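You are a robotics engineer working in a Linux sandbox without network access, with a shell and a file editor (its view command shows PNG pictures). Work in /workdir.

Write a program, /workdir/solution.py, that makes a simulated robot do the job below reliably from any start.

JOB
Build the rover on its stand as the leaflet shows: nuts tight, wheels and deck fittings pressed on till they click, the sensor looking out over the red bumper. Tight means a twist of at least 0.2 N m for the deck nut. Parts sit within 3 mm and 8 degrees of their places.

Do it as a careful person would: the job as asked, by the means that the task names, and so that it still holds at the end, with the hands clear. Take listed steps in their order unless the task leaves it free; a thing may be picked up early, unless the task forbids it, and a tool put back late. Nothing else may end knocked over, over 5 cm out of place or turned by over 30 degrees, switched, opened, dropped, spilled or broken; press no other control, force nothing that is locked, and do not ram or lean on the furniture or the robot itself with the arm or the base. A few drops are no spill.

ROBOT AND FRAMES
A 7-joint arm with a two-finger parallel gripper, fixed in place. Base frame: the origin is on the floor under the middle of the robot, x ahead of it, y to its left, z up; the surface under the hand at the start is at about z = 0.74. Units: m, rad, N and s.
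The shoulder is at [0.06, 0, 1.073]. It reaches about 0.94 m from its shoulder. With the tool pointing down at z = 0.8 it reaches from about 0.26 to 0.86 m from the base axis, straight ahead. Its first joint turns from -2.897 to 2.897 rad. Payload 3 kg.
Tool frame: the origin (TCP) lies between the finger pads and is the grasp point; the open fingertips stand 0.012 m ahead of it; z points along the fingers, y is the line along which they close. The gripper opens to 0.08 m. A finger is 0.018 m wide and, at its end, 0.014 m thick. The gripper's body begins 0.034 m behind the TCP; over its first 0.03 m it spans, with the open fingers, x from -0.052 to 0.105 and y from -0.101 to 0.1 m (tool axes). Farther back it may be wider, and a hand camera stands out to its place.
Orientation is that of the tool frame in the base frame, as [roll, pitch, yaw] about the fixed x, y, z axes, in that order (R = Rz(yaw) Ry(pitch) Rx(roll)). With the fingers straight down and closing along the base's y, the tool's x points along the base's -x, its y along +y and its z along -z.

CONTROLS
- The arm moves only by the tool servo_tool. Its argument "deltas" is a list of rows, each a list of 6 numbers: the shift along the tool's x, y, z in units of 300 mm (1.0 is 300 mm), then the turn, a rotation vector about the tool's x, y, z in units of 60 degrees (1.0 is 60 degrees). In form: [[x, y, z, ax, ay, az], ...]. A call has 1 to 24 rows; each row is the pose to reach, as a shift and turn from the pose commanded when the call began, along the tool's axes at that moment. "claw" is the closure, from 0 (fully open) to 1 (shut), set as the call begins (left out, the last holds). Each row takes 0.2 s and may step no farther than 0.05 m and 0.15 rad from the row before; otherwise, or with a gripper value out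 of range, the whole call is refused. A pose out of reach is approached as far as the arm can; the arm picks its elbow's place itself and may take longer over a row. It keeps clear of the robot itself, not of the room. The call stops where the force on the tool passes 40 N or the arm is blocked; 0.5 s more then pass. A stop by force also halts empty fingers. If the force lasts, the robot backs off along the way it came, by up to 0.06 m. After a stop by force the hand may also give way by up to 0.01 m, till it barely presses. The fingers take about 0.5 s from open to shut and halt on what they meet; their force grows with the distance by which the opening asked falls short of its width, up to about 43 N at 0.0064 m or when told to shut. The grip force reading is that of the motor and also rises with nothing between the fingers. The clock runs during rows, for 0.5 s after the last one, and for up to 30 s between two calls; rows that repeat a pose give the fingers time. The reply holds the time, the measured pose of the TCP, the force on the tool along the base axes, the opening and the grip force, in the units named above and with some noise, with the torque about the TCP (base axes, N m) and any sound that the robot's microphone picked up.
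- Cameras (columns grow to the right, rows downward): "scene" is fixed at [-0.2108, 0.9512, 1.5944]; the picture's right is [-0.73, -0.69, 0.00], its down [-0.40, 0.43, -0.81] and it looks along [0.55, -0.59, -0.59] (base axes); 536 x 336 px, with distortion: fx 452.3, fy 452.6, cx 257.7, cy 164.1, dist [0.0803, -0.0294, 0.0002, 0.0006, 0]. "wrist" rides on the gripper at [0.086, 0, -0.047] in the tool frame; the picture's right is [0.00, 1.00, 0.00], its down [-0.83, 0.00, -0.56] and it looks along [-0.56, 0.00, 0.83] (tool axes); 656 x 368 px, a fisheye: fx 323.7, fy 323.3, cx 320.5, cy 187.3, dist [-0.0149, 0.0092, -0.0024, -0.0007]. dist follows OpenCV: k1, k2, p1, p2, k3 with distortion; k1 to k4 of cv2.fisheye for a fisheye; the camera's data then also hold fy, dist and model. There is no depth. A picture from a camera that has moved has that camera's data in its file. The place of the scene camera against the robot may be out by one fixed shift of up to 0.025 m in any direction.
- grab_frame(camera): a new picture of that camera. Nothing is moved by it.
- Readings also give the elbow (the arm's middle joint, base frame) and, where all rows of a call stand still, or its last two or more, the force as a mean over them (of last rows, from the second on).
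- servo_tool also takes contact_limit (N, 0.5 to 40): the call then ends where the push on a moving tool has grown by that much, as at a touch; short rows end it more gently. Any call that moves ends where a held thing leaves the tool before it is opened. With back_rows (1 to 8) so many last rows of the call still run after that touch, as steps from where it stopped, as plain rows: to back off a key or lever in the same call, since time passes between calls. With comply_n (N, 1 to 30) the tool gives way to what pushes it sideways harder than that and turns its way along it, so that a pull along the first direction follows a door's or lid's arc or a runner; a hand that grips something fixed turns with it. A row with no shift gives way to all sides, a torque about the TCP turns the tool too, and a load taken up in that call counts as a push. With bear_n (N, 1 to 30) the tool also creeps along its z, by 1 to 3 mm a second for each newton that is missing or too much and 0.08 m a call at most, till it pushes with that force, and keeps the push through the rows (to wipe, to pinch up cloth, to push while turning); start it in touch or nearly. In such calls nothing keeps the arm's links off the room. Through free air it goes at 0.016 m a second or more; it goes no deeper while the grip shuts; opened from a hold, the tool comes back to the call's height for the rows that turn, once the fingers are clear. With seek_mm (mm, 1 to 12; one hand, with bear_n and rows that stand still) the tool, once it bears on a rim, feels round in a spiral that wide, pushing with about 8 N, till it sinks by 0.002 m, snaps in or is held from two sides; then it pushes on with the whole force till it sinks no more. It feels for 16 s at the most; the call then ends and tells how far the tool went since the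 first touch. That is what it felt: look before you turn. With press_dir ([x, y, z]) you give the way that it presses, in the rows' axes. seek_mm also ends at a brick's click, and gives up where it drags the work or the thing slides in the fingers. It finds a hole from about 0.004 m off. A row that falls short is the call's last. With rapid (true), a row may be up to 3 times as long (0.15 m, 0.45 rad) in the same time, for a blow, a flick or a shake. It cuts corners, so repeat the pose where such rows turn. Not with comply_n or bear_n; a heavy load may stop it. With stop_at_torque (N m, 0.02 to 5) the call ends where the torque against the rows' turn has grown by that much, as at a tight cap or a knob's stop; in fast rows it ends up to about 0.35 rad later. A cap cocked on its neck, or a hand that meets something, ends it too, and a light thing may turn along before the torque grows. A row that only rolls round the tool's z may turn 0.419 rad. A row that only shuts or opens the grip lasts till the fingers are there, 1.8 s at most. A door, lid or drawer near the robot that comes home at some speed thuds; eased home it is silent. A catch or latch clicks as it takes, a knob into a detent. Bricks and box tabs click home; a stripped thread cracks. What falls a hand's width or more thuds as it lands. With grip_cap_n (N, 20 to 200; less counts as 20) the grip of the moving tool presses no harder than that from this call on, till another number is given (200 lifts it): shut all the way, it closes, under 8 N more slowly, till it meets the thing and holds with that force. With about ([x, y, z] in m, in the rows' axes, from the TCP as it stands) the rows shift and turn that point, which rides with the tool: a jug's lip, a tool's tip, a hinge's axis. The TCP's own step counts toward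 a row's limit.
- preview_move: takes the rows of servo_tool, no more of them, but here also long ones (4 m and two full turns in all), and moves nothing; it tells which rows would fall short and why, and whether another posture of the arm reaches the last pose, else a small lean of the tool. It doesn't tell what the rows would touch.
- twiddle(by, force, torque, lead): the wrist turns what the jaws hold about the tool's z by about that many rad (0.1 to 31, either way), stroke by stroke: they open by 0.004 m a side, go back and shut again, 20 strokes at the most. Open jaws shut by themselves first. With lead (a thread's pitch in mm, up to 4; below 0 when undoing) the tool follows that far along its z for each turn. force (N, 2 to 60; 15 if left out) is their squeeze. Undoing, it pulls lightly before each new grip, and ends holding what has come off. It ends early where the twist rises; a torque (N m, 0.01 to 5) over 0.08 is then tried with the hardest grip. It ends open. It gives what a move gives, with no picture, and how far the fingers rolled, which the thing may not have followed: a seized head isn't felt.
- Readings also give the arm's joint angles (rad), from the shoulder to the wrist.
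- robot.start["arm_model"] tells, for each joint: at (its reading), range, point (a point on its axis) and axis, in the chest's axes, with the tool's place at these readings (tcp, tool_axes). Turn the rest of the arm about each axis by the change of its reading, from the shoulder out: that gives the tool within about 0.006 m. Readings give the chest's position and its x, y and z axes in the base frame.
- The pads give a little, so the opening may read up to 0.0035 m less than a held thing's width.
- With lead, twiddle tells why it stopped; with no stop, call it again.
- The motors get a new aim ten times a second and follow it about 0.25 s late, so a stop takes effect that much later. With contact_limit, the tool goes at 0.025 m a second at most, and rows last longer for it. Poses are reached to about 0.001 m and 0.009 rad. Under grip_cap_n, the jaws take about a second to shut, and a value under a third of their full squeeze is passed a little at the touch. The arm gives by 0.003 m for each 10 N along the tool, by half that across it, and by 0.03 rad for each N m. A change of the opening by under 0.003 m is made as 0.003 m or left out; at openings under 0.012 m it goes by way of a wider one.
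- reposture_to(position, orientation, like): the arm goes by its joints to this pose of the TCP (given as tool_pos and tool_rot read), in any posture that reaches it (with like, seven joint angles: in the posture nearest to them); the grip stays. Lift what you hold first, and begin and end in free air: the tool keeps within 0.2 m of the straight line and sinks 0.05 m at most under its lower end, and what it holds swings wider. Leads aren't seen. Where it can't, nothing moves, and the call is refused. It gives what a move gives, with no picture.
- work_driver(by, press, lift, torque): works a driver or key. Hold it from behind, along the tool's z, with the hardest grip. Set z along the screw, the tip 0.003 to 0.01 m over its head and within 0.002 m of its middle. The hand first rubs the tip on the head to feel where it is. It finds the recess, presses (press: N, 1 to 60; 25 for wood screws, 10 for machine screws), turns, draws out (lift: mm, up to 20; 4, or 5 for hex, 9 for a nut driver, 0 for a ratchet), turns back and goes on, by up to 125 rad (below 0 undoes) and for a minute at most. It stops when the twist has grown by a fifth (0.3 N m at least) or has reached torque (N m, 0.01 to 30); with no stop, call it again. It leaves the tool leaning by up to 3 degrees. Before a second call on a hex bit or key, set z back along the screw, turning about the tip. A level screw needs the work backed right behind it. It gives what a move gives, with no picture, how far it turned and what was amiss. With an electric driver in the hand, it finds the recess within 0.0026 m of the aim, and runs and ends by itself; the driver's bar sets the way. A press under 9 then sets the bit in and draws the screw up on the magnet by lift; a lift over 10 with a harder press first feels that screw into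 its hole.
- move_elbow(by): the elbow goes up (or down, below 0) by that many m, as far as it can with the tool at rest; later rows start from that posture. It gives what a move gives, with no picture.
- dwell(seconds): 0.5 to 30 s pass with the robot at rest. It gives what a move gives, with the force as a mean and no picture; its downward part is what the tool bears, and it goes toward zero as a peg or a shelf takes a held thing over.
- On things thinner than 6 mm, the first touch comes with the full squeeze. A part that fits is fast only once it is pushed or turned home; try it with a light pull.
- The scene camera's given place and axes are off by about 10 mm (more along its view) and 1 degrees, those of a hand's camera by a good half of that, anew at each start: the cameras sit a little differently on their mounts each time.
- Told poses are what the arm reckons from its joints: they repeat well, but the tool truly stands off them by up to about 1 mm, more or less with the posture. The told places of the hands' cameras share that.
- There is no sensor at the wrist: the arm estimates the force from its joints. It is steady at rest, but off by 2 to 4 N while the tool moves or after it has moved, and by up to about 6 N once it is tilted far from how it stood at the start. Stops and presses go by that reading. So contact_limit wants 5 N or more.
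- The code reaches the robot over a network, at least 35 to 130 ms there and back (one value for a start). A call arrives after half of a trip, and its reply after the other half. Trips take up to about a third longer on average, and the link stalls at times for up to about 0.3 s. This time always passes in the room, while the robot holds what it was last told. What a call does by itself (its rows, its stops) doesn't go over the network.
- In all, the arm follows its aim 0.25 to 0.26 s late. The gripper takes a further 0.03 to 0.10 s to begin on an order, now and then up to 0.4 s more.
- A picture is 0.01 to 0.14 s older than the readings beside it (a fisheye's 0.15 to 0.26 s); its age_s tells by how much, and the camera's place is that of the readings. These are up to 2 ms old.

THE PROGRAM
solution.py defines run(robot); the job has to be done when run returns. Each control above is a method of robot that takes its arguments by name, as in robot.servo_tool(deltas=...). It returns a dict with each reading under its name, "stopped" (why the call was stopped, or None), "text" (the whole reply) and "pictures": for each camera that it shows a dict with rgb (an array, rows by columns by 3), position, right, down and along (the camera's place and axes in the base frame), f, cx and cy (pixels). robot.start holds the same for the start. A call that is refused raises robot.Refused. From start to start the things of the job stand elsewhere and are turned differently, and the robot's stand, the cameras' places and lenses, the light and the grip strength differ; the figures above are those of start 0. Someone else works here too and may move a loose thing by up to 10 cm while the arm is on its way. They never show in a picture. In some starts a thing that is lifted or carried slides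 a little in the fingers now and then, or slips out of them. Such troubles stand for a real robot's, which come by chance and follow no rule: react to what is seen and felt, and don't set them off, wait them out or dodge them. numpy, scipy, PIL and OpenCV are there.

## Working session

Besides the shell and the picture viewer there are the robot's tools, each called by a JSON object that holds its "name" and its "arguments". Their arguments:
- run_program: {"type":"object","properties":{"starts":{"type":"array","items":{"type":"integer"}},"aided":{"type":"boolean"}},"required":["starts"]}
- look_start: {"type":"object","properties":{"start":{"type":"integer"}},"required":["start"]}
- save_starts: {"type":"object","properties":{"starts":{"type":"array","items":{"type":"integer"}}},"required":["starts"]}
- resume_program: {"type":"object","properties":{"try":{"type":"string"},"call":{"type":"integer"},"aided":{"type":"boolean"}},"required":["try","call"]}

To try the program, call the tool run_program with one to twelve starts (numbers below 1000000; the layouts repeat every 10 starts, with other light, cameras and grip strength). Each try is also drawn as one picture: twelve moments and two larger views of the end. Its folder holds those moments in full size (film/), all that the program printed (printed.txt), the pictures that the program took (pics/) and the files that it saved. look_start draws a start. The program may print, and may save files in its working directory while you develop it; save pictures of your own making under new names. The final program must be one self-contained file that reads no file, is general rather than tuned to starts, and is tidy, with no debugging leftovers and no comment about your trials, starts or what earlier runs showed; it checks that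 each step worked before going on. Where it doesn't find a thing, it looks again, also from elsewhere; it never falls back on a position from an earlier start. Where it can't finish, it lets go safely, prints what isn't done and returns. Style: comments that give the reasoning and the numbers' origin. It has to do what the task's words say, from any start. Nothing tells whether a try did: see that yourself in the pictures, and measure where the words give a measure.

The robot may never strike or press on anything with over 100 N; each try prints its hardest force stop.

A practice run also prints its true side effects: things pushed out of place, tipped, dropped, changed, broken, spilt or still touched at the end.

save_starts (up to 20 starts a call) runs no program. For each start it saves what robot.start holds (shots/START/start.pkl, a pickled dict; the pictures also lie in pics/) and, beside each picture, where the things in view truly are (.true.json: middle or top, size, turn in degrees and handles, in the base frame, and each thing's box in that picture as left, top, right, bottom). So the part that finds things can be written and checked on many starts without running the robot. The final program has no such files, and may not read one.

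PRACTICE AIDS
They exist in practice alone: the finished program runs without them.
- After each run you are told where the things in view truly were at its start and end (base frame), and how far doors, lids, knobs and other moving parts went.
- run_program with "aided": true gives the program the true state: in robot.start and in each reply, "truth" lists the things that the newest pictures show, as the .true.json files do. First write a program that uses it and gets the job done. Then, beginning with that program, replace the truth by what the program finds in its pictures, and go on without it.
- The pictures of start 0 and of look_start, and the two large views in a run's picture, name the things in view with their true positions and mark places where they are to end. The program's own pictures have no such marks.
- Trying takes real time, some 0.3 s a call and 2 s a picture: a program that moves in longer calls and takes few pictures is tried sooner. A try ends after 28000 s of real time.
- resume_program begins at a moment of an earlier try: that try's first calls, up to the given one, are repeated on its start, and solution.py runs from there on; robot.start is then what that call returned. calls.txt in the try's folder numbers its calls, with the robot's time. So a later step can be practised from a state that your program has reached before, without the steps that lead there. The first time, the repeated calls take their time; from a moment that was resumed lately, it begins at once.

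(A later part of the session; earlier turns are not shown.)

```bash
cd /workdir; grep -n -i "force\b.*stop\|stopped in row [0-9]*: the\|blocked" runs/026_start50100/log.txt | cut -c1-300 | head; grep -n -i "stop" runs/026_start50100/log.txt | grep -v TOUCH | cut -c1-330 | head -20; sed -n 290,330p runs/026_start50100/log.txt | cut -c1-250
```

```text
141:[199 t572 c63]     twiddle by=31 force=20 torque=0.45 lead=1 F [-1.4, -2.7, -0.6] M [0.24, -0.21, -0.18] w 0.0395 ['fingers rolled: 7.016', 'strokes: 5', 'stopped: the twist at the wrist rose to the torque asked for']
142:[203 t577 c63]     servo_tool deltas=10 stop_at_torque=0.22 F [-1.8, -1.3, -1.8] M [0.09, -0.23, -0.07] w 0.0246 ['stopped in row 3: the torque grew by the amount asked; the commanded pose is now the measured one']
159:[230 t795 c65]     servo_tool deltas=10 stop_at_torque=0.22 F [-3.1, -0.7, -1.4] M [-0.03, -0.4, -0.26] w 0.025 ['stopped in row 3: the torque grew by the amount asked; the commanded pose is now the measured one']
306:[440 t1334 c163]     servo_tool deltas=3 bear_n=25 press_dir=[-0.009 -0.002  1.   ] seek_mm=4 F [-3.8, -1.4, 4.0] M [-0.01, -0.28, -0.08] w 0.015 ['the tool went since the first touch: [0.0001, -0.0002, -0.0062]', 'heard: snap', 'stopped in row 3: the force on the tool passed its limit at 42 N (
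46:[73 t168 c42]     servo_tool deltas=3 bear_n=12 press_dir=[-0.007  0.004  1.   ] seek_mm=4 F [-0.8, -1.8, -1.1] M [0.29, -0.04, 0.04] w 0.061 ['the tool went since the first touch: [0.0007, -0.0017, -0.0052]', 'stopped in row 3: it sank and bears again, or is held from two sides; the commanded pose is now the measured one']
70:[103 t225 c46]     servo_tool deltas=3 bear_n=12 press_dir=[-0.005  0.002  1.   ] seek_mm=4 F [-1.5, -1.9, -0.7] M [0.11, -0.14, -0.17] w 0.0181 ['the tool went since the first touch: [0.0007, -0.001, -0.0053]', 'stopped in row 3: it sank and bears again, or is held from two sides; the commanded pose is now the measured one']
141:[199 t572 c63]     twiddle by=31 force=20 torque=0.45 lead=1 F [-1.4, -2.7, -0.6] M [0.24, -0.21, -0.18] w 0.0395 ['fingers rolled: 7.016', 'strokes: 5', 'stopped: the twist at the wrist rose to the torque asked for']
142:[203 t577 c63]     servo_tool deltas=10 stop_at_torque=0.22 F [-1.8, -1.3, -1.8] M [0.09, -0.23, -0.07] w 0.0246 ['stopped in row 3: the torque grew by the amount asked; the commanded pose is now the measured one']
159:[230 t795 c65]     servo_tool deltas=10 stop_at_torque=0.22 F [-3.1, -0.7, -1.4] M [-0.03, -0.4, -0.26] w 0.025 ['stopped in row 3: the torque grew by the amount asked; the commanded pose is now the measured one']
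261:[358 t1055 c96]     servo_tool deltas=3 bear_n=25 press_dir=[-0.003  0.007  1.   ] seek_mm=4 F [-3.3, -0.5, 2.7] M [0.01, -0.32, 0.07] w 0.015 ['the tool went since the first touch: [0.0, -0.0001, -0.0057]', 'heard: snap', 'stopped in row 3: it sank and bears again, or is held from two sides; the commanded pose is now the me
306:[440 t1334 c163]     servo_tool deltas=3 bear_n=25 press_dir=[-0.009 -0.002  1.   ] seek_mm=4 F [-3.8, -1.4, 4.0] M [-0.01, -0.28, -0.08] w 0.015 ['the tool went since the first touch: [0.0001, -0.0002, -0.0062]', 'heard: snap', 'stopped in row 3: the force on the tool passed its limit at 42 N (the readings are from after th
326:[468 t1401 c174]     servo_tool deltas=3 bear_n=25 press_dir=[0.002 0.002 1.   ] seek_mm=4 F [-3.1, -1.3, -0.1] M [-0.03, -0.49, 0.03] w 0.0454 ['the tool went since the first touch: [-0.0007, 0.0, -0.0075]', 'heard: snap', 'stopped in row 3: it sank and bears again, or is held from two sides; the commanded pose is now the m
[411 t1259 c147] put beacon [-0.79 -0.42 -0.25] [-0.04  0.04 -0.32]
[415 t1263 c147] == CHECKPOINT 415 beacon
[415 t1263 c149] MOVE beacon [0.338  0.3498 0.7483] cost 6.0075 to [0.5029 0.3456 0.7405] [0. 0. 1.]
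[417 t1271 c150] confirm beacon [0.85] 0.9494 [-3.66 -0.03  0.25] [-0.01  0.81  0.  ] truth beacon light off [-0.5 -0.1  0.3] yaw 60.0 tilt 90
[419 t1276 c150] gripped beacon 0.0147 0.016 [-1.41  0.04 -0.52] [ 0.14 -0.1  -0.25] [-4.6 -0.6  2.8] lean 54.989
[424 t1292 c153]     servo_tool deltas=7 contact_limit=7 F [-0.4, -1.2, 0.8] M [-0.03, -0.13, 0.02] w 0.0147 ['stopped in row 7: TOUCH']
[424 t1292 c153] put beacon [-0.24  0.76  0.1 ] [-0.14 -0.02  0.21]
[428 t1296 c153] == CHECKPOINT 428 beacon
[428 t1296 c154] FIT beacon [0.5029 0.3456 0.7524] cost 0.5366
[432 t1310 c157] confirm beacon [0.83] 0.973 [-0.25 -0.97 -0.01] [ 0.02 -0.    6.59] truth beacon light off [-1.   0.3  0.4] yaw 92.0 tilt 0
[434 t1316 c157] gripped beacon 0.015 0.016 [-0.51 -0.26  0.69] [-0.04  0.19 -0.01] [-0.9 -0.2 -0.7] lean 0.0179
[437 t1328 c163] in hand beacon 0.9457 0.9457 0.0677 0.015 truth beacon light off [ 0.6 -0.1 -0.9] yaw 135.0 tilt 0
[437 t1328 c163] rover 0.8161 132.4815 [-0.58  0.04  0.  ] [0.   0.   0.31] truth rover deck off [-0.7  1.   0.5] yaw -91.0 tilt 0
[439 t1331 c163]     servo_tool deltas=9 contact_limit=10 F [-3.7, 0.4, -0.4] M [-0.12, -0.52, -0.06] w 0.015 ['stopped in row 6: TOUCH']
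[439 t1331 c163]    short 9.398 [ 0.24 -0.61  0.  ] [-0.09  0.33 -0.05]
[439 t1331 c163]    short 9.398 [ 0.24 -0.61  0.  ] [-0.09  0.33 -0.05]
[440 t1334 c163]     servo_tool deltas=3 bear_n=25 press_dir=[-0.009 -0.002  1.   ] seek_mm=4 F [-3.8, -1.4, 4.0] M [-0.01, -0.28, -0.08] w 0.015 ['the tool went since the first touch: [0.0001, -0.0002, -0.0062]', 'heard: snap', 'stopped in row 3: th
[440 t1334 c163]    short 0.698 [ 0.44 -0.91  0.  ] [-0.09  0.21 -0.05]
[440 t1334 c163]    short 0.698 [ 0.44 -0.91  0.  ] [-0.09  0.21 -0.05]
[440 t1334 c163]    short 0.698 [ 0.44 -0.91  0.  ] [-0.09  0.21 -0.05]
[440 t1334 c163]    short 0.698 [ 0.44 -0.91  0.  ] [-0.09  0.21 -0.05]
[443 t1338 c163] == CHECKPOINT 443 beacon
[443 t1338 c164] MOVE sensor [0.4246 0.4206 0.7514] cost 2.7249 to [0.3996 0.3779 0.7405] [0. 0. 1.]
[445 t1344 c165] confirm sensor [0.61] 0.727 [0.06 1.2  0.18] [-0.51  0.01  0.04] truth rover wheel off [ 24.5 173.5 -53.7] yaw 3.0 tilt 91
[447 t1350 c165] gripped sensor 0.0454 0.046 [-1.26  0.86  0.35] [-0.19  0.1  -0.15] [-0.8  0.2  0.4] lean 40.0062
[453 t1367 c167]     servo_tool deltas=7 contact_limit=7 F [-0.7, -0.2, -1.1] M [-0.03, 0.11, 0.06] w 0.0454 ['stopped in row 6: TOUCH']
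[453 t1367 c167] put sensor [ 0.3  -0.04  0.51] [ 0.22 -0.11  0.34]
[457 t1371 c167] == CHECKPOINT 457 sensor
[457 t1371 c167] FIT sensor [0.3982 0.3779 0.7635] cost 0.6926
[460 t1379 c169] confirm sensor [0.31] 0.6513 [ 2.27 -0.82 -0.05] [0.   0.02 0.66] truth rover wheel off [ -3.  130.7 -41.6] yaw 3.0 tilt 91
[462 t1385 c169] gripped sensor 0.0454 0.046 [-0.07  0.65  0.05] [-0.09 -0.02  0.26] [-2.3 -0.7  0.3] lean 0.0243
[465 t1394 c174] in hand sensor 0.6907 0.6907 0.2242 0.0454 truth beacon light off [ -2.5  36.6 -45.7] yaw 62.0 tilt 0
[465 t1394 c174] rover 0.895 92.4489 [-0.54  0.23 -0.  ] [ 0.    0.   -0.43] truth rover deck off [-0.1  0.8  0.5] yaw -91.0 tilt 0
[467 t1398 c174]     servo_tool deltas=9 contact_limit=10 F [-1.6, 0.2, -0.3] M [-0.05, -0.25, -0.09] w 0.0454 ['stopped in row 6: TOUCH']
[467 t1398 c174]    short 8.0615 [ 0.29  0.75 -0.  ] [ 0.09 -0.09  0.03]
[467 t1398 c174]    short 8.0615 [ 0.29  0.75 -0.  ] [ 0.09 -0.09  0.03]
[468 t1401 c174]     servo_tool deltas=3 bear_n=25 press_dir=[0.002 0.002 1.   ] seek_mm=4 F [-3.1, -1.3, -0.1] M [-0.03, -0.49, 0.03] w 0.0454 ['the tool went since the first touch: [-0.0007, 0.0, -0.0075]', 'heard: snap', 'stopped in row 3: it sank
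[468 t1401 c174]    short 0.4615 [-0.32  0.47  0.  ] [-0.38 -0.09  0.03]
[468 t1401 c174]    short 0.4615 [-0.32  0.47  0.  ] [-0.38 -0.09  0.03]
[468 t1401 c174]    short 0.4615 [-0.32  0.47  0.  ] [-0.38 -0.09  0.03]
[468 t1401 c174]    short 0.4615 [-0.32  0.47  0.  ] [-0.38 -0.09  0.03]
```

```bash
cd /workdir; cat src/g_plan.py
```

```text
# ---------------------------------------------------------------------------
# Planning how to take a part and where to put it
# ---------------------------------------------------------------------------
GAP = 2 * MM      # the least that the hand keeps from any thing
LOW = 1.6 * MM    # ... and from the table, whose height is better known
HOVER = 0.065     # from this far behind a grasp the camera sees the part in the middle of its picture
RELEASE = 5 * MM  # the fingers let go by opening this much wider than the part
TILTS = range(-60, 61, 5)
SHALLOW = (0, 0), (6 * MM, 0), (0, 5 * MM), (0, 9 * MM)  # in a tight place the fingers stop short, backward or upward


class Seat:
    """Where a part belongs: its pose on the chassis, the way it goes on, and how far that is from the first touch."""

    def __init__(self, name, T, entry, way=-EZ):
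        self.kind, self.T, self.entry, self.way = KINDS[name], T, entry * MM, way
        self.clicks = name in ("wheel", "control unit", "beacon", "sensor")
        self.loose = 7 * MM if name == "nut" else 0  # a nut slides on only as far as its thread
        self.part = None
        self.tries = 0


def seats():
    """The leaflet's steps 2 to 10, in its order."""
    def at(x, y, z, R=np.eye(4)):
        return shift(x * MM, y * MM, z * MM) @ R

    # Each motor's shaft points outward, its yellow end toward the nearer end of the chassis.
    motors = [at(39 * sx, 40 * sy, 11, frame(-sx * sy * EZ, -sx * EX)) for sx, sy in CORNERS]
    return [
        [Seat("power pack", at(0, 0, 9.5), 6)],
        [Seat("motor", T, 6) for T in motors],
        [Seat("spacer", at(52 * s, 0, 11), 40) for s in (1, -1)],
        [Seat("deck", at(0, 0, 22), 18)],
        [Seat("nut", at(52 * s, 0, 33), 14) for s in (1, -1)],
        [Seat("wheel", at(58.5 * sx, 65.4 * sy, 11, frame(sy * EY, EX)), 10, -sy * EY) for sx, sy in CORNERS],
        [Seat("control unit", at(0, 0, 37), 16)],
        [Seat("beacon", at(95, 38 * s, 26), 8) for s in (1, -1)],
        [Seat("sensor", at(95, 0, 26), 9)]]


class Grasp:
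    def __init__(self, hold, width, cost, rest):
        self.hold, self.width, self.cost = hold, width, cost  # hold: the tool's pose in the part's frame
        self.rest = rest  # how the part is to lie when it is set down
        self.least = width  # the width once the part has squared up to the pads
        self.opening = self.exit = None


def grasps(kind, T, tilts, rest=None, skews=(0,), aside=0):
    """Ways to hold a part that lies at T, tilted about the closing axis by each of these degrees.

    With a rest, they also serve to set it down that way up; without, to fit it.  To pull the part out
    of a corner, a grasp may be skewed by so many degrees off its axes, or lie aside of its middle."""
    found, rests = [], None if rest is None else rest @ kind.alike
    for (rank, (point, axis, least)), skew in itertools.product(enumerate(kind.grips), skews):
        axes = ring(24) if not kind.fold and not axis[2] else np.array([axis, -axis])
        for y in axes @ (rot_z(skew * DEG) @ T)[:3, :3].T:
            if abs(y[2]) > (0.05 if skew else 0.55):
                continue
            upright, width = frame(-EZ + y * y[2], np.cross(EZ, y), apply(T, point)) @ shift(aside), least
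            if skew:
                # Gripped near its diagonal, the part would square up the other way round.
                breadth = np.ptp(kind.shape.points @ np.cross(T[2, :3], rot_z(-skew * DEG)[:3, :3] @ y @ T[:3, :3]))
                if abs(skew) * DEG > 0.75 * np.arctan2(breadth, least):
                    continue
                p = apply(inv(upright) @ T, kind.shape.points)
                across = p[np.abs(p[:, 0]) < 0.012, 1]
                upright, width = upright @ shift(y=(across.min() + across.max()) / 2), np.ptp(across)
            for tilt, (back, up) in itertools.product(tilts, [(0, 0)] if rest is None else SHALLOW):
                tool = moved(upright @ rot_y(tilt * DEG) @ shift(z=-back), up * EZ)
                rise = max(LOW - Room.height(tool, width + 0.016), kind.rise if rest is None else 0)
                hold, more, steep, down = inv(T) @ moved(tool, rise * EZ), 0, abs(tilt) * DEG, None
                if rest is not None:
                    down = rests[(rests[:, 2, :3] @ hold[:3, 2]).argmin()]
                    more = max(LOW - Room.height(down @ hold, width + 0.01), 0)
                    hold, steep = moved(hold, more * down[2, :3]), max(steep, lean(down @ hold))
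                # The pads reach 12 mm past the TCP, so it may stand off the grip's point by nearly that.
                off = rise + back + up
                if max(off, more) < 11.5 * MM and off + more < 18 * MM and steep < 61 * DEG and width < OPEN - 7 * MM:
                    cost = rank + (off + more + abs(aside)) / (8 * MM) + 3 * steep + 6 * abs(y[2])
                    cost += 3 * bool(skew) + abs(skew) / 20
                    found.append(Grasp(hold, width, cost, down))
                    found[-1].least = min(least, width)
    return found


class Planner:
    """Plans for one part, among the bodies that are there besides it.

    A bold plan may stretch the arm, swing the elbow far out, come at the part from close by and take it off-centre."""

    def __init__(self, arm, part, bodies, leaflet, chassis, targets, spots, bold):
        self.arm, self.kind, self.chassis, self.spots = arm, part.kind, chassis, spots
        self.failed = arm.failed_at(part)
        self.place = part.middle
        self.bold, self.hover = bold, 0.4 * HOVER if bold else HOVER
        self.goals = [(seat, chassis @ seat.T @ S) for seat in targets for S in part.kind.alike]
        self.seatings = {}
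        self.room = Room(bodies, leaflet)

    def strain(self, tools):
        """The arm's strain at each of these poses or at the hover behind it."""
        tools = np.reshape(tools, (-1, 4, 4))
        strain = self.arm.strain(tools, self.room, self.bold)
        good = strain < np.inf
        hovers = tools[good] @ shift(z=-self.hover)
        strain[good] = np.maximum(strain[good], self.arm.strain(hovers, self.room, self.bold))
        return strain

    def entry(self, tool, opening):
        """The clearance of the hand as it comes down its own axis to the pose."""
        clear = FAR
        for back in (0, 0.012, 0.03, HOVER):
            clear = min(clear, self.room.clearance(tool @ shift(z=-back), opening))
            if clear < 0.5 * GAP:
                break
        return clear

    def exit(self, T, grasp):
        """The steps by which to lift the held part out; None if it is hemmed in."""
        tool = T @ grasp.hold
        back = -tool[:3, 2]
        snug = min(self.room.load_clearance(Body(self.kind.shape, T)), 1.5 * MM) - 0.5 * MM

        def free(step, hand=GAP, load=snug):
            return self.room.clearance(moved(tool, step), grasp.width) > hand and \
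                self.room.load_clearance(Body(self.kind.shape, moved(T, step))) > load

        # From under the rover a part first has to come out sideways.
        ways = [(0 * EZ, EZ), (0 * EZ, back)] + [(d * out, EZ) for d in (0.015, 0.04, 0.07)
                                                 for out in (*self.outward(T), unit(back * [1, 1, 0]))]
        for aside, way in ways:
            path = [3 * MM * EZ + aside * k for k in (0.5, 1)]
            path += [path[-1] + d * way for d in (0.008, 0.018, 0.03, 0.045, HOVER)]
            if all(map(free, path)) and self.arm.strain([moved(tool, path[-1])], self.room, self.bold)[0] < np.inf:
                roomy = way is EZ and all(free(step, 3 * GAP, 3 * GAP) for step in path[-3:])
                return path[:-2] if roomy else path  # in the open, the way across takes over from 33 mm up
        return None

    def outward(self, T):
        """The directions that lead a part at T away from the chassis."""
        x, y = (np.sign(apply(inv(self.chassis), T[:3, 3])[i]) * self.chassis[:3, i] for i in (0, 1))
        return x, y, unit(x + y)

    def can_take(self, T, grasp):
        """Whether the hand gets in and out.  Settles how wide it opens and which way it leaves."""
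        tool = T @ grasp.hold
        if Room([Body(self.kind.shape, T)], None).clearance(tool, grasp.width + 6 * MM) < 1.2 * MM:
            return False
        for spare, least in ((16, 2 * GAP), (11, 1.5 * GAP), (7, GAP)):
            grasp.opening = min(grasp.width + spare * MM, OPEN)
            if self.entry(tool, grasp.opening) >= least:
                grasp.exit = self.exit(T, grasp)
                return grasp.exit is not None
        return False

    def takes(self, T, options):
        """Those of the grasps that can be made, the plain and roomy ones first.

        The dearer a check, the later it comes: each stage can only add to the cost of a grasp."""
        failures = [sum(gap(T @ g.hold, tool)[1] < 0.3 for tool in self.failed) for g in options]
        queue = sorted((options[i].cost + 4 * n, i, 0) for i, n in enumerate(failures) if n < 2 or self.bold)
        while queue:
            if queue[0][2] == 0:
                batch = [heapq.heappop(queue) for _ in range(min(len(queue), 100))]
                fresh = [(cost, i) for cost, i, stage in batch if stage == 0]
                strains = self.strain([T @ options[i].hold for _, i in fresh])
                reached = [(cost + strain, i, 1) for (cost, i), strain in zip(fresh, strains) if strain < np.inf]
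                for item in [b for b in batch if b[2]] + reached:
                    heapq.heappush(queue, item)
                continue
            cost, i, stage = heapq.heappop(queue)
            grasp = options[i]
            if stage == 1:
                room = self.room.clearance(T @ grasp.hold, grasp.width + 7 * MM)
                if room >= GAP:
                    heapq.heappush(queue, (cost + 3 * max(1 - room / 0.01, 0), i, 2))
            elif self.can_take(T, grasp):
                grasp.cost = cost
                yield grasp

    def shifts(self, T, rest):
        """The grasps with which the part can be taken and set down in this rest."""
        kind = self.kind
        stays = (rest @ kind.alike)[:, 2, :3].dot(T[2, :3]).max() > 0.98
        skews = (-40, -20, 20, 40) if stays and (kind.fold or abs(T[2, 2]) < 0.5) else ()
        if self.bold:
            aside = 10 * MM if kind.fold else 5 * MM  # a round part has to touch well within the 18 mm of the pads
            ways = (TILTS, 0), (range(-15, 16, 5), aside), (range(-15, 16, 5), -aside)
            yield from self.takes(T, [g for tilts, x in ways for g in grasps(kind, T, tilts, rest, (0, *skews), x)])
        else:
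            yield from self.takes(T, grasps(kind, T, TILTS, rest))
            yield from self.takes(T, grasps(kind, T, TILTS, rest, skews))

    def effort(self, T):
        """The cost of the easiest way to get the part out at all."""
        rest = max(self.kind.rests, key=lambda R: (R @ self.kind.alike)[:, 2, :3].dot(T[2, :3]).max())
        return next((g.cost for g in self.shifts(T, rest)), np.inf)

    def seating(self, grasp):
        """The best seat for a part held so, and the tool's pose there; None if the hand can't get to any.

        Parts are fitted with the tool pointing down, except that a wheel may be held at a slant."""
        hold = grasp.hold if self.kind.fold else rot_z(-heading(grasp.hold[:, 1])) @ grasp.hold
        key = tuple(np.round(np.r_[hold[:3, 3] / MM, hold[:3, 1:3].ravel() * 10]) + 0.0)
        if key not in self.seatings:
            limit = (50 if self.kind.name == "wheel" else 3) * DEG
            goals = [(seat, T @ hold) for seat, T in self.goals if lean(T @ hold) < limit]
            costs = self.strain([tool for _, tool in goals]) + \
                [4 * lean(tool) + 8 * np.linalg.norm(tool[:2, 3] - self.place[:2]) for _, tool in goals]
            best = np.inf, None
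            for cost, i in sorted(zip(costs, itertools.count())):
                seat, tool = goals[i]
                if cost < best[0]:
                    start = moved(tool, -self.chassis[:3, :3] @ seat.way * (seat.entry + 0.012))
                    clear = min(self.entry(tool, grasp.width + RELEASE), self.entry(start, grasp.width))
                    cost += 3 * max(1 - clear / 0.006, 0)
                    if clear > 0.5 * GAP and cost < best[0]:
                        best = cost, goals[i]
            self.seatings[key] = best[1]
        return self.seatings[key]

    def direct(self, T):
        """A grasp with which the part goes straight to a seat: (grasp, seat, the tool's pose there), or None."""
        wheel = self.kind.name == "wheel"
        if not self.turns_needed(T):
            options = grasps(self.kind, T, (0, 10, -10, 20, -20, 32, -32, 45, -45) if wheel else (0,))
            for grasp in itertools.islice(self.takes(T, options), 30):
                if self.seating(grasp):
                    return (grasp, *self.seating(grasp))
        return None

    def turns_needed(self, T):
        """How many quarter turns lie between a part at T and the nearest of its seats."""
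        nearest = max(T[2, :3] @ goal[2, :3] for _, goal in self.goals)
        if self.kind.name == "wheel":  # lying with its cap up, it is taken and fitted at a slant
            return int(T[2, 2] < -0.7)
        return int(round(np.arccos(np.clip(nearest, -1, 1)) / (np.pi / 2)))

    def puts(self, start, grasp):
        """Poses in which the part, taken so from the start, can be set down at a free spot; the short ways first."""
        poses = [shift(*spot) @ rot_z(yaw) @ grasp.rest for spot in self.spots for yaw in np.arange(0, 360, 30) * DEG]
        tools = [T @ grasp.hold for T in poses]
        costs = self.strain(tools) + np.arange(len(tools)) // 12 * 0.3
        for i in np.argsort(costs + [0.5 * gap(start, T)[1] for T in poses]):
            if costs[i] < 3 and self.entry(tools[i], grasp.width + 2 * RELEASE) > 3 * GAP and \
                    self.room.load_clearance(Body(self.kind.shape, poses[i])) > 0.015:
                yield poses[i]

    def staged(self, T, must_turn=False):
        """A grasp and a pose on the table that bring the part nearer to being fitted: (grasp, pose), or None.

        That is a quarter turn toward its seat or, failing that, a move to where such a turn or the fitting works."""
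        needed, tried = self.turns_needed(T), set()
        for rest in sorted(self.kind.rests, key=self.turns_needed):
            turns = self.turns_needed(rest)
            if turns > needed - must_turn:
                break
            for grasp in itertools.islice(self.shifts(T, rest), 6 if must_turn else 16):
                for put in itertools.islice(self.puts(T, grasp), 12 if must_turn else None):
                    key = tuple(np.round(put[:3, 2 * (not self.kind.fold):].ravel(), 2) + 0.0)
                    if key not in tried and (self.direct(put) or 0 < turns < needed or
                                             (turns and not must_turn and self.staged(put, True))):
                        return grasp, put
                    tried.add(key)
        return None


def free_spots(part, bodies, chassis, table):
    """Roomy places to set the part down: between things that lie on the table, in easy reach, off the rover."""
    grid = np.stack(np.meshgrid(np.arange(-0.3, 0.3, 0.015), np.arange(-0.6, 0.6, 0.015), 0), -1).reshape(-1, 3)
    grid = grid[(np.abs(grid[:, 0] - 0.01) > 0.16) | (np.abs(grid[:, 1]) > 0.15)]
    points = apply(chassis, grid)
    points[:, 2] = TABLE_Z + 0.01
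    reach = np.hypot(points[:, 0], points[:, 1])
    inside = np.array([cv2.pointPolygonTest(table, (float(x), float(y)), True) for x, y, _ in points])
    room = np.min([b.distance(points) for b in bodies], 0) - min(part.shape.radius, 0.06)
    merit = np.minimum(room, 0.07) - 0.3 * np.maximum(np.abs(reach - 0.53) - 0.13, 0) \
        + 0.3 * np.minimum(inside, 0.08) - 0.08 * np.linalg.norm(points - part.middle, axis=1)
    merit[(inside < 0.5 * part.shape.radius) | (room < 0.015) | (reach < 0.33)] = -np.inf
    spots = []
    while len(spots) < 8 and merit.max() > -np.inf:
        spots.append(points[merit.argmax(), :2])
        merit[np.linalg.norm(points[:, :2] - spots[-1], axis=1) < 0.05] = -np.inf
    return spots
```

```bash
cd /workdir; grep -n "TROUBLE" runs/026_start{31222,50211,50433,50544,50655,50766,50877,50988,51099,51207}/log.txt | cut -c1-200; L=$(grep -n TROUBLE runs/026_start50877/log.txt | head -1 | cut -d: -f1); sed -n "$((L-6)),$((L+95))p" runs/026_start50877/log.txt | cut -c1-230
```

```text
runs/026_start31222/log.txt:93:[133 t288 c50] TROUBLE the motor did not find its seat
runs/026_start31222/log.txt:314:[421 t1147 c109] TROUBLE the part slipped out
runs/026_start31222/log.txt:346:[521 t1466 c309] TROUBLE the sensor is not where it was
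runs/026_start50433/log.txt:48:[70 t153 c31] TROUBLE the motor did not come along
runs/026_start50433/log.txt:117:[164 t343 c50] TROUBLE the spacer is not where it was
runs/026_start50433/log.txt:152:[206 t436 c63] TROUBLE the part slipped out
runs/026_start50544/log.txt:79:[120 t239 c39] TROUBLE the part slipped out
runs/026_start50544/log.txt:247:[329 t957 c80] TROUBLE the beacon is not squarely in the fingers
runs/026_start50544/log.txt:313:[413 t1150 c98] TROUBLE the sensor did not find its seat
runs/026_start50655/log.txt:60:[96 t216 c46] TROUBLE the motor did not come along
runs/026_start50655/log.txt:146:[223 t456 c70] TROUBLE the part slipped out
runs/026_start50766/log.txt:133:[185 t370 c57] TROUBLE the part slipped out
runs/026_start50766/log.txt:253:[341 t988 c90] TROUBLE the beacon is not where it was
runs/026_start50877/log.txt:92:[136 t280 c47] TROUBLE the spacer is not squarely in the fingers
runs/026_start50877/log.txt:151:[217 t587 c60] TROUBLE the nut did not come along
runs/026_start50877/log.txt:165:[243 t642 c69] TROUBLE the nut is not where it was
runs/026_start50877/log.txt:178:[264 t680 c73] TROUBLE the nut is not where it was
runs/026_start50877/log.txt:188:[278 t708 c77] TROUBLE the nut has slipped out
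runs/026_start50877/log.txt:360:[522 t1377 c136] TROUBLE the part slipped out
runs/026_start50877/log.txt:366:[535 t1405 c141] TROUBLE the sensor is not where it was
runs/026_start50988/log.txt:253:[339 t980 c85] TROUBLE the beacon is not where it was
runs/026_start51099/log.txt:17:[27 t72 c27] TROUBLE the sensor did not come along
runs/026_start51099/log.txt:119:[173 t334 c54] TROUBLE the part slipped out
runs/026_start51099/log.txt:125:[185 t355 c58] TROUBLE the spacer is not where it was
runs/026_start51207/log.txt:317:[436 t1228 c112] TROUBLE the sensor did not find its seat
[126 t264 c46]    short -0.1774 [ 0.58 -0.39  0.  ] [0.03 0.08 0.18]
[129 t267 c46] seated motor 0.6748 99.2873 [-0.08 -0.2   0.43] [ 0.29 -0.34  0.  ] truth drive motor off [ 0.5 -0.4  0.5] yaw 45.0 tilt 90
[130 t269 c46] == CHECKPOINT 130 motor
[130 t269 c46] FIT spacer [0.2096 0.5607 0.7515] cost 0.7507
[132 t273 c46] confirm spacer [0.69] 0.8843 [-0.09  0.6  -0.  ] [-0.    0.    1.69] truth spacer off [-0.4  0.4  0.5] yaw -122.0 tilt 0
[134 t278 c47] gripped spacer 0.0 0.0148 [-0.7  -0.25  0.62] [-0.02 -0.12 -0.07] [-0.4  0.7  1.8] lean 0.0029
[136 t280 c47] TROUBLE the spacer is not squarely in the fingers
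[137 t282 c47] == CHECKPOINT 137 spacer
[143 t291 c47] rover 0.7591 302.6062 [ 0.26 -0.02  0.  ] [-0.    0.    0.24] truth power pack off [ 0.9 -0.1  6.8] yaw 135.0 tilt 0
[143 t291 c47] confirm spacer [0.0] 0.0004 [0.08 0.07 0.  ] [-0.  0. -0.] truth spacer off [ 81.7 -56.6   0.5] yaw -121.0 tilt 0
[143 t291 c47] gather spacer [np.float64(0.66)]
[143 t291 c48] FIT spacer [0.1147 0.7691 0.7516] cost 1.0473
[145 t297 c48] confirm spacer [0.75] 0.935 [-0.74  0.09  0.05] [0.   0.01 1.5 ] truth spacer off [-0.1  0.3  0.6] yaw 41.0 tilt 0
[147 t302 c48] gripped spacer 0.0145 0.0148 [0.14 0.03 0.2 ] [ 0.09 -0.11  0.35] [1.  0.5 0.4] lean 0.0066
[151 t310 c49] in hand spacer 0.1276 0.2147 6.8388 0.0145 truth spacer off [ 0.1 -0.5  0.5] yaw -40.0 tilt 1
[151 t310 c49] rover 0.6424 332.9766 [ 0.3  -0.19  0.  ] [-0.    0.    0.03] truth power pack off [ 0.5 -0.2  6.8] yaw 135.0 tilt 0
[153 t317 c49]     servo_tool deltas=20 contact_limit=10 F [0.7, 0.7, 1.6] M [0.07, -0.02, 0.11] w 0.0145 ['stopped in row 20: TOUCH']
[153 t317 c49]    short -0.3483 [-1.16  0.05  0.  ] [ 0.09  0.1  -0.04]
[153 t317 c49]    short -0.3483 [-1.16  0.05  0.  ] [ 0.09  0.1  -0.04]
[153 t317 c49]    short -0.3483 [-1.16  0.05  0.  ] [ 0.09  0.1  -0.04]
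[156 t320 c49] seated spacer 0.8428 39.9496 [0.07 0.12 0.36] [-0.42 -0.31  0.  ] truth spacer off [-0.3 -1.1  0.5] yaw -40.0 tilt 0
[157 t321 c49] == CHECKPOINT 157 spacer
[157 t321 c49] FIT spacer [0.1281 0.6178 0.7516] cost 0.7505
[159 t324 c50] confirm spacer [0.75] 0.9439 [-0.58  0.09  0.02] [-0.    0.01 -5.52] truth spacer off [-0.4 -0.   0.7] yaw -121.0 tilt 0
[161 t330 c50] gripped spacer 0.0141 0.0148 [-0.45  0.15 -0.24] [-0.09 -0.17 -0.23] [ 0.7 -0.1  1.9] lean 0.0063
[165 t338 c50] in hand spacer 0.8259 0.8259 -0.6371 0.0141 truth spacer off [ 0.8 -0.9 -0.6] yaw 159.0 tilt 1
[165 t338 c50] rover 0.5574 256.41 [-0.15  0.09  0.  ] [-0.    0.   -0.06] truth power pack off [ 0.7 -0.2  6.8] yaw 135.0 tilt 0
[167 t344 c50]     servo_tool deltas=19 contact_limit=10 F [0.3, 0.5, 2.0] M [-0.02, 0.15, 0.17] w 0.0141 ['stopped in row 19: TOUCH']
[167 t344 c50]    short 0.1123 [-0.5   0.39  0.  ] [-0.09  0.05  0.19]
[167 t344 c50]    short 0.1123 [-0.5   0.39  0.  ] [-0.09  0.05  0.19]
[167 t344 c50]    short 0.1123 [-0.5   0.39  0.  ] [-0.09  0.05  0.19]
[170 t346 c50] seated spacer 0.6244 42.1003 [-0.41 -0.27  0.31] [-0.43 -0.17  0.  ] truth spacer off [ 0.5 -1.6  0.5] yaw 158.0 tilt 0
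[171 t348 c50] == CHECKPOINT 171 spacer
[171 t348 c51] FIT deck [0.5944 0.4419 0.7505] cost 1.0579
[173 t351 c51] confirm deck [0.84] 0.8985 [-0.29 -0.21  0.13] [ 0.19 -0.09 -0.  ] truth rover deck off [ 0.5 -0.8  0.6] yaw -52.0 tilt 0
[175 t356 c51] gripped deck 0.0235 0.024 [-0.25  0.01 -0.57] [ 0.08 -0.07  0.3 ] [1.5 0.  1.2] lean 0.1864
[178 t365 c55] in hand deck 0.8243 0.8243 -0.9678 0.0235 truth rover deck off [ 0.7 -0.   0.3] yaw -45.0 tilt 0
[178 t365 c55] rover 0.7239 135.6339 [-0.   -0.17  0.  ] [0.   0.   0.23] truth power pack off [ 0.6 -1.   6.8] yaw 135.0 tilt 0
[180 t370 c55]     servo_tool deltas=12 contact_limit=10 F [-0.5, 1.1, 2.8] M [-0.06, -0.1, 0.29] w 0.0235 ['stopped in row 12: TOUCH']
[180 t370 c55]    short 0.2836 [-0.1  -0.98 -0.  ] [ 0.09 -0.03  0.47]
[180 t370 c55]    short 0.2836 [-0.1  -0.98 -0.  ] [ 0.09 -0.03  0.47]
[180 t370 c55]    short 0.2836 [-0.1  -0.98 -0.  ] [ 0.09 -0.03  0.47]
[183 t372 c55] seated deck 0.9141 238.9208 [-0.22 -0.11  0.23] [ 0.11 -0.   -0.33] truth rover deck off [ 0.1 -1.5  0.5] yaw -45.0 tilt 0
[184 t374 c55] == CHECKPOINT 184 deck
[184 t374 c56] FIT nut [0.6971 0.1184 0.7475] cost 0.9378
[186 t378 c56] confirm nut [0.74, 0.18] 0.9324 [-0.01  1.03  0.02] [ 0.   -0.   -5.98] truth deck nut off [ 0.3 -0.6  0.5] yaw -17.0 tilt 0
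[188 t383 c56] gripped nut 0.0248 0.0255 [-0.36 -0.54 -0.39] [ 0.03  0.17 -0.3 ] [-0.1  0.   1.5] lean 0.0039
[192 t393 c57] in hand nut 0.929 0.929 -1.7614 0.0248 truth deck nut off [ 0.7 -0.   0.5] yaw 20.0 tilt 0
[192 t393 c57] rover 0.7918 171.8068 [-0.1 -0.5  0. ] [-0.  -0.  -0.4] truth rover deck off [-0.3 -1.1  0.5] yaw -45.0 tilt 0
[194 t397 c57]     servo_tool deltas=11 contact_limit=10 F [0.1, -0.4, 2.8] M [0.16, -0.02, 0.2] w 0.0248 ['stopped in row 10: TOUCH']
[194 t397 c57]    short 5.1607 [-0.46  0.24 -0.  ] [ 0.09 -0.18 -0.13]
[194 t397 c57]    short 5.1607 [-0.46  0.24 -0.  ] [ 0.09 -0.18 -0.13]
[194 t397 c57]    short 5.1607 [-0.46  0.24 -0.  ] [ 0.09 -0.18 -0.13]
[197 t462 c57]     twiddle by=31 force=20 torque=0.45 lead=1 F [-0.4, 0.8, 2.0] M [-0.06, -0.15, -0.08] w 0.0389 ['fingers rolled: 18.675', 'strokes: 7']
[198 t522 c57]     twiddle by=31 force=20 torque=0.45 lead=1 F [0.1, 0.8, 1.4] M [-0.02, -0.08, 0.11] w 0.0389 ['fingers rolled: 15.708', 'strokes: 6']
[199 t558 c57]     twiddle by=31 force=20 torque=0.45 lead=1 F [1.0, -0.2, 1.4] M [0.03, 0.02, 0.18] w 0.0393 ['fingers rolled: 3.752', 'strokes: 4', 'stopped: it turns too hard, or the strokes slip, at about 0.43 N m']
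[203 t563 c57]     servo_tool deltas=10 stop_at_torque=0.22 F [-0.1, 1.8, 1.6] M [-0.15, -0.13, 0.15] w 0.0252 ['stopped in row 3: the torque grew by the amount asked; the commanded pose is now the measured one']
[207 t566 c57] rover 0.8411 227.1464 [-0.88 -0.38  0.  ] [-0.    0.   -0.81] truth rover deck off [ 1.  -1.1  0.5] yaw -46.0 tilt 0
[208 t566 c57] seated nut 0.6734 67.2358 [-0.23  0.15  0.47] [ 0.22 -0.66  0.  ] truth deck nut off [ 1.2 -0.8  0.6] yaw -11.0 tilt 0
[210 t569 c57] rover 0.9194 221.8713 [-0.07  0.03  0.  ] [-0.   0.  -0.1] truth rover deck off [ 1.  -1.   0.5] yaw -46.0 tilt 0
[211 t571 c57] == CHECKPOINT 211 nut
[211 t571 c59] MOVE nut [0.3623 0.454  0.7475] cost 4.5246 to [0.2985 0.576  0.7475] [0. 0. 1.]
[214 t580 c60] confirm nut [0.64, 0.29] 0.6978 [-0.95 -0.06  0.04] [-0.    0.   -7.34] truth deck nut off [-0.6 -1.1  0.5] yaw 65.0 tilt 0
[216 t585 c60] gripped nut 0.0248 0.0255 [-0.29  0.54  0.1 ] [ 0.1  -0.3  -0.02] [-1.   0.3  2.2] lean 24.9981
[217 t587 c60]     servo_tool deltas=5 F [0.3, -0.5, 2.0] M [-0.12, 0.1, 0.02] w 0.0 ['stopped in row 5: the held thing left the tool; the commanded pose is now the measured one']
[217 t587 c60] TROUBLE the nut did not come along
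[218 t588 c60] == CHECKPOINT 218 nut
[228 t605 c61] rover 0.8067 573.0086 [-0.21  0.13  0.  ] [0.  0.  0.1] truth rover deck off [ 1.3 -1.   0.5] yaw -46.0 tilt 0
[228 t605 c61] confirm control unit [0.67] 0.9001 [-0.11 -0.21  0.11] [-0.1   0.05  0.05] truth deck nut off [ 12.3 -58.7  -1.2] yaw 43.0 tilt 90
[228 t605 c61] confirm beacon [0.77] 0.96 [-0.17 -0.    0.31] [-0.    1.15  0.  ] truth beacon light off [ 0.1 -1.4  0.3] yaw 70.0 tilt 90
[228 t605 c61] gather nut [np.float64(0.6)]
[228 t605 c65] MOVE nut [0.3831 0.4487 0.7531] cost 11.3335 to [0.2986 0.5757 0.753 ] [-0.5    0.866  0.   ]
[231 t619 c66] confirm nut [0.53, 0.28] 0.8223 [-1.46  0.04 -0.56] [0.01 0.59 0.  ] truth deck nut off [-0.4 -1.8  0.1] yaw 43.0 tilt 90
[233 t624 c66] gripped nut 0.0139 0.014 [-1.39 -0.25 -0.23] [ 0.15 -0.32  0.3 ] [-1.3  0.6  1.8] lean 30.0
[237 t633 c67]     servo_tool deltas=7 contact_limit=7 F [-0.1, 0.2, 1.7] M [-0.01, -0.01, 0.11] w 0.0139 ['stopped in row 6: TOUCH']
[237 t633 c67] put nut [-0.54  0.95 -0.32] [-0.17 -0.12  0.15]
[241 t637 c67] == CHECKPOINT 241 nut
[241 t637 c68] MOVE nut [0.2986 0.5757 0.753 ] cost 7.8036 to [0.2986 0.5757 0.7475] [0. 0. 1.]
[243 t642 c69] confirm nut [0.0, 0.0] 0.0 [0. 0. 0.] [0. 0. 0.] truth deck nut off [-24.4  13.7  -0. ] yaw 150.0 tilt 90
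[243 t642 c69] TROUBLE the nut is not where it was
[244 t644 c69] == CHECKPOINT 244 nut
[250 t655 c69] rover 0.8054 330.7435 [ 0.48 -0.06 -0.  ] [-0.    0.   -0.02] truth rover deck off [ 0.9 -1.3  0.5] yaw -46.0 tilt 0
[250 t655 c69] confirm nut [0.0, 0.0] 0.0225 [3.79 2.19 2.13] [ 0.37 -0.64 -0.  ] truth deck nut off [-21.6   9.7  -0. ] yaw 150.0 tilt 90
[250 t655 c70] gather nut [np.float64(0.58)]
[250 t655 c71] MOVE nut [0.3233 0.5607 0.753 ] cost 1.6352 to [0.2983 0.5755 0.753 ] [0. 1. 0.]
[252 t659 c71] confirm nut [0.86, 0.35] 0.9457 [ 0.47  0.01 -0.16] [ 0.01 -0.61  0.  ] truth deck nut off [ 0.8 -1.4 -0. ] yaw 150.0 tilt 90
[254 t664 c71] gripped nut 0.0139 0.014 [ 0.35 -0.16 -0.88] [-0.31  0.11  0.05] [-0.3  1.7  2.5] lean 0.0082
[258 t671 c71]     servo_tool deltas=7 contact_limit=7 F [-0.2, -0.3, 2.7] M [0.04, -0.13, 0.15] w 0.0139 ['stopped in row 7: TOUCH']
[258 t671 c71] put nut [-0.24 -0.48 -0.26] [ 0.32  0.17 -0.29]
[262 t675 c71] == CHECKPOINT 262 nut
[262 t675 c73] MOVE nut [0.2983 0.5755 0.753 ] cost 11.8121 to [0.2983 0.5755 0.7475] [0. 0. 1.]
[264 t680 c73] confirm nut [0.0, 0.0] 0.0758 [-0.41  0.   -0.03] [ 0.  -0.5  0. ] truth deck nut off [-13.1   7.7  -0. ] yaw 150.0 tilt 90
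[264 t680 c73] TROUBLE the nut is not where it was
[265 t682 c73] == CHECKPOINT 265 nut
[271 t693 c74] rover 0.8183 315.5064 [-0.28 -0.19 -0.  ] [-0.    0.    0.01] truth rover deck off [ 1.  -0.9  0.5] yaw -46.0 tilt 0
[271 t693 c74] confirm nut [0.01, 0.02] 0.2288 [ 6.11 -0.   -0.79] [ 0.   -6.62  0.  ] truth deck nut off [-7.   5.1 -0. ] yaw 150.0 tilt 90
[271 t693 c74] gather nut [np.float64(0.56)]
[271 t693 c77] MOVE nut [0.3113 0.5675 0.753 ] cost 1.6401 to [0.2567 0.619  0.753 ] [0. 1. 0.]
[273 t698 c77] confirm nut [0.86, 0.34] 0.9359 [0.69 0.08 0.16] [ 0.01 -0.83  0.  ] truth deck nut off [ 0.8 -0.9  0.1] yaw 150.0 tilt 90
[275 t704 c77] gripped nut 0.0139 0.014 [ 0.72  0.43 -0.27] [-0.07 -0.11 -0.13] [-1.2  1.6  1.8] lean 0.0178
[278 t708 c77]     servo_tool deltas=2 contact_limit=10 F [0.2, 2.1, 3.0] M [-0.24, -0.15, 0.09] w 0.0 ['stopped in row 2: the held thing left the tool; the commanded pose is now the measured one']
[278 t708 c77] put nut [ 1.92 26.33 -2.2 ] [0.32 0.32 0.11]
```

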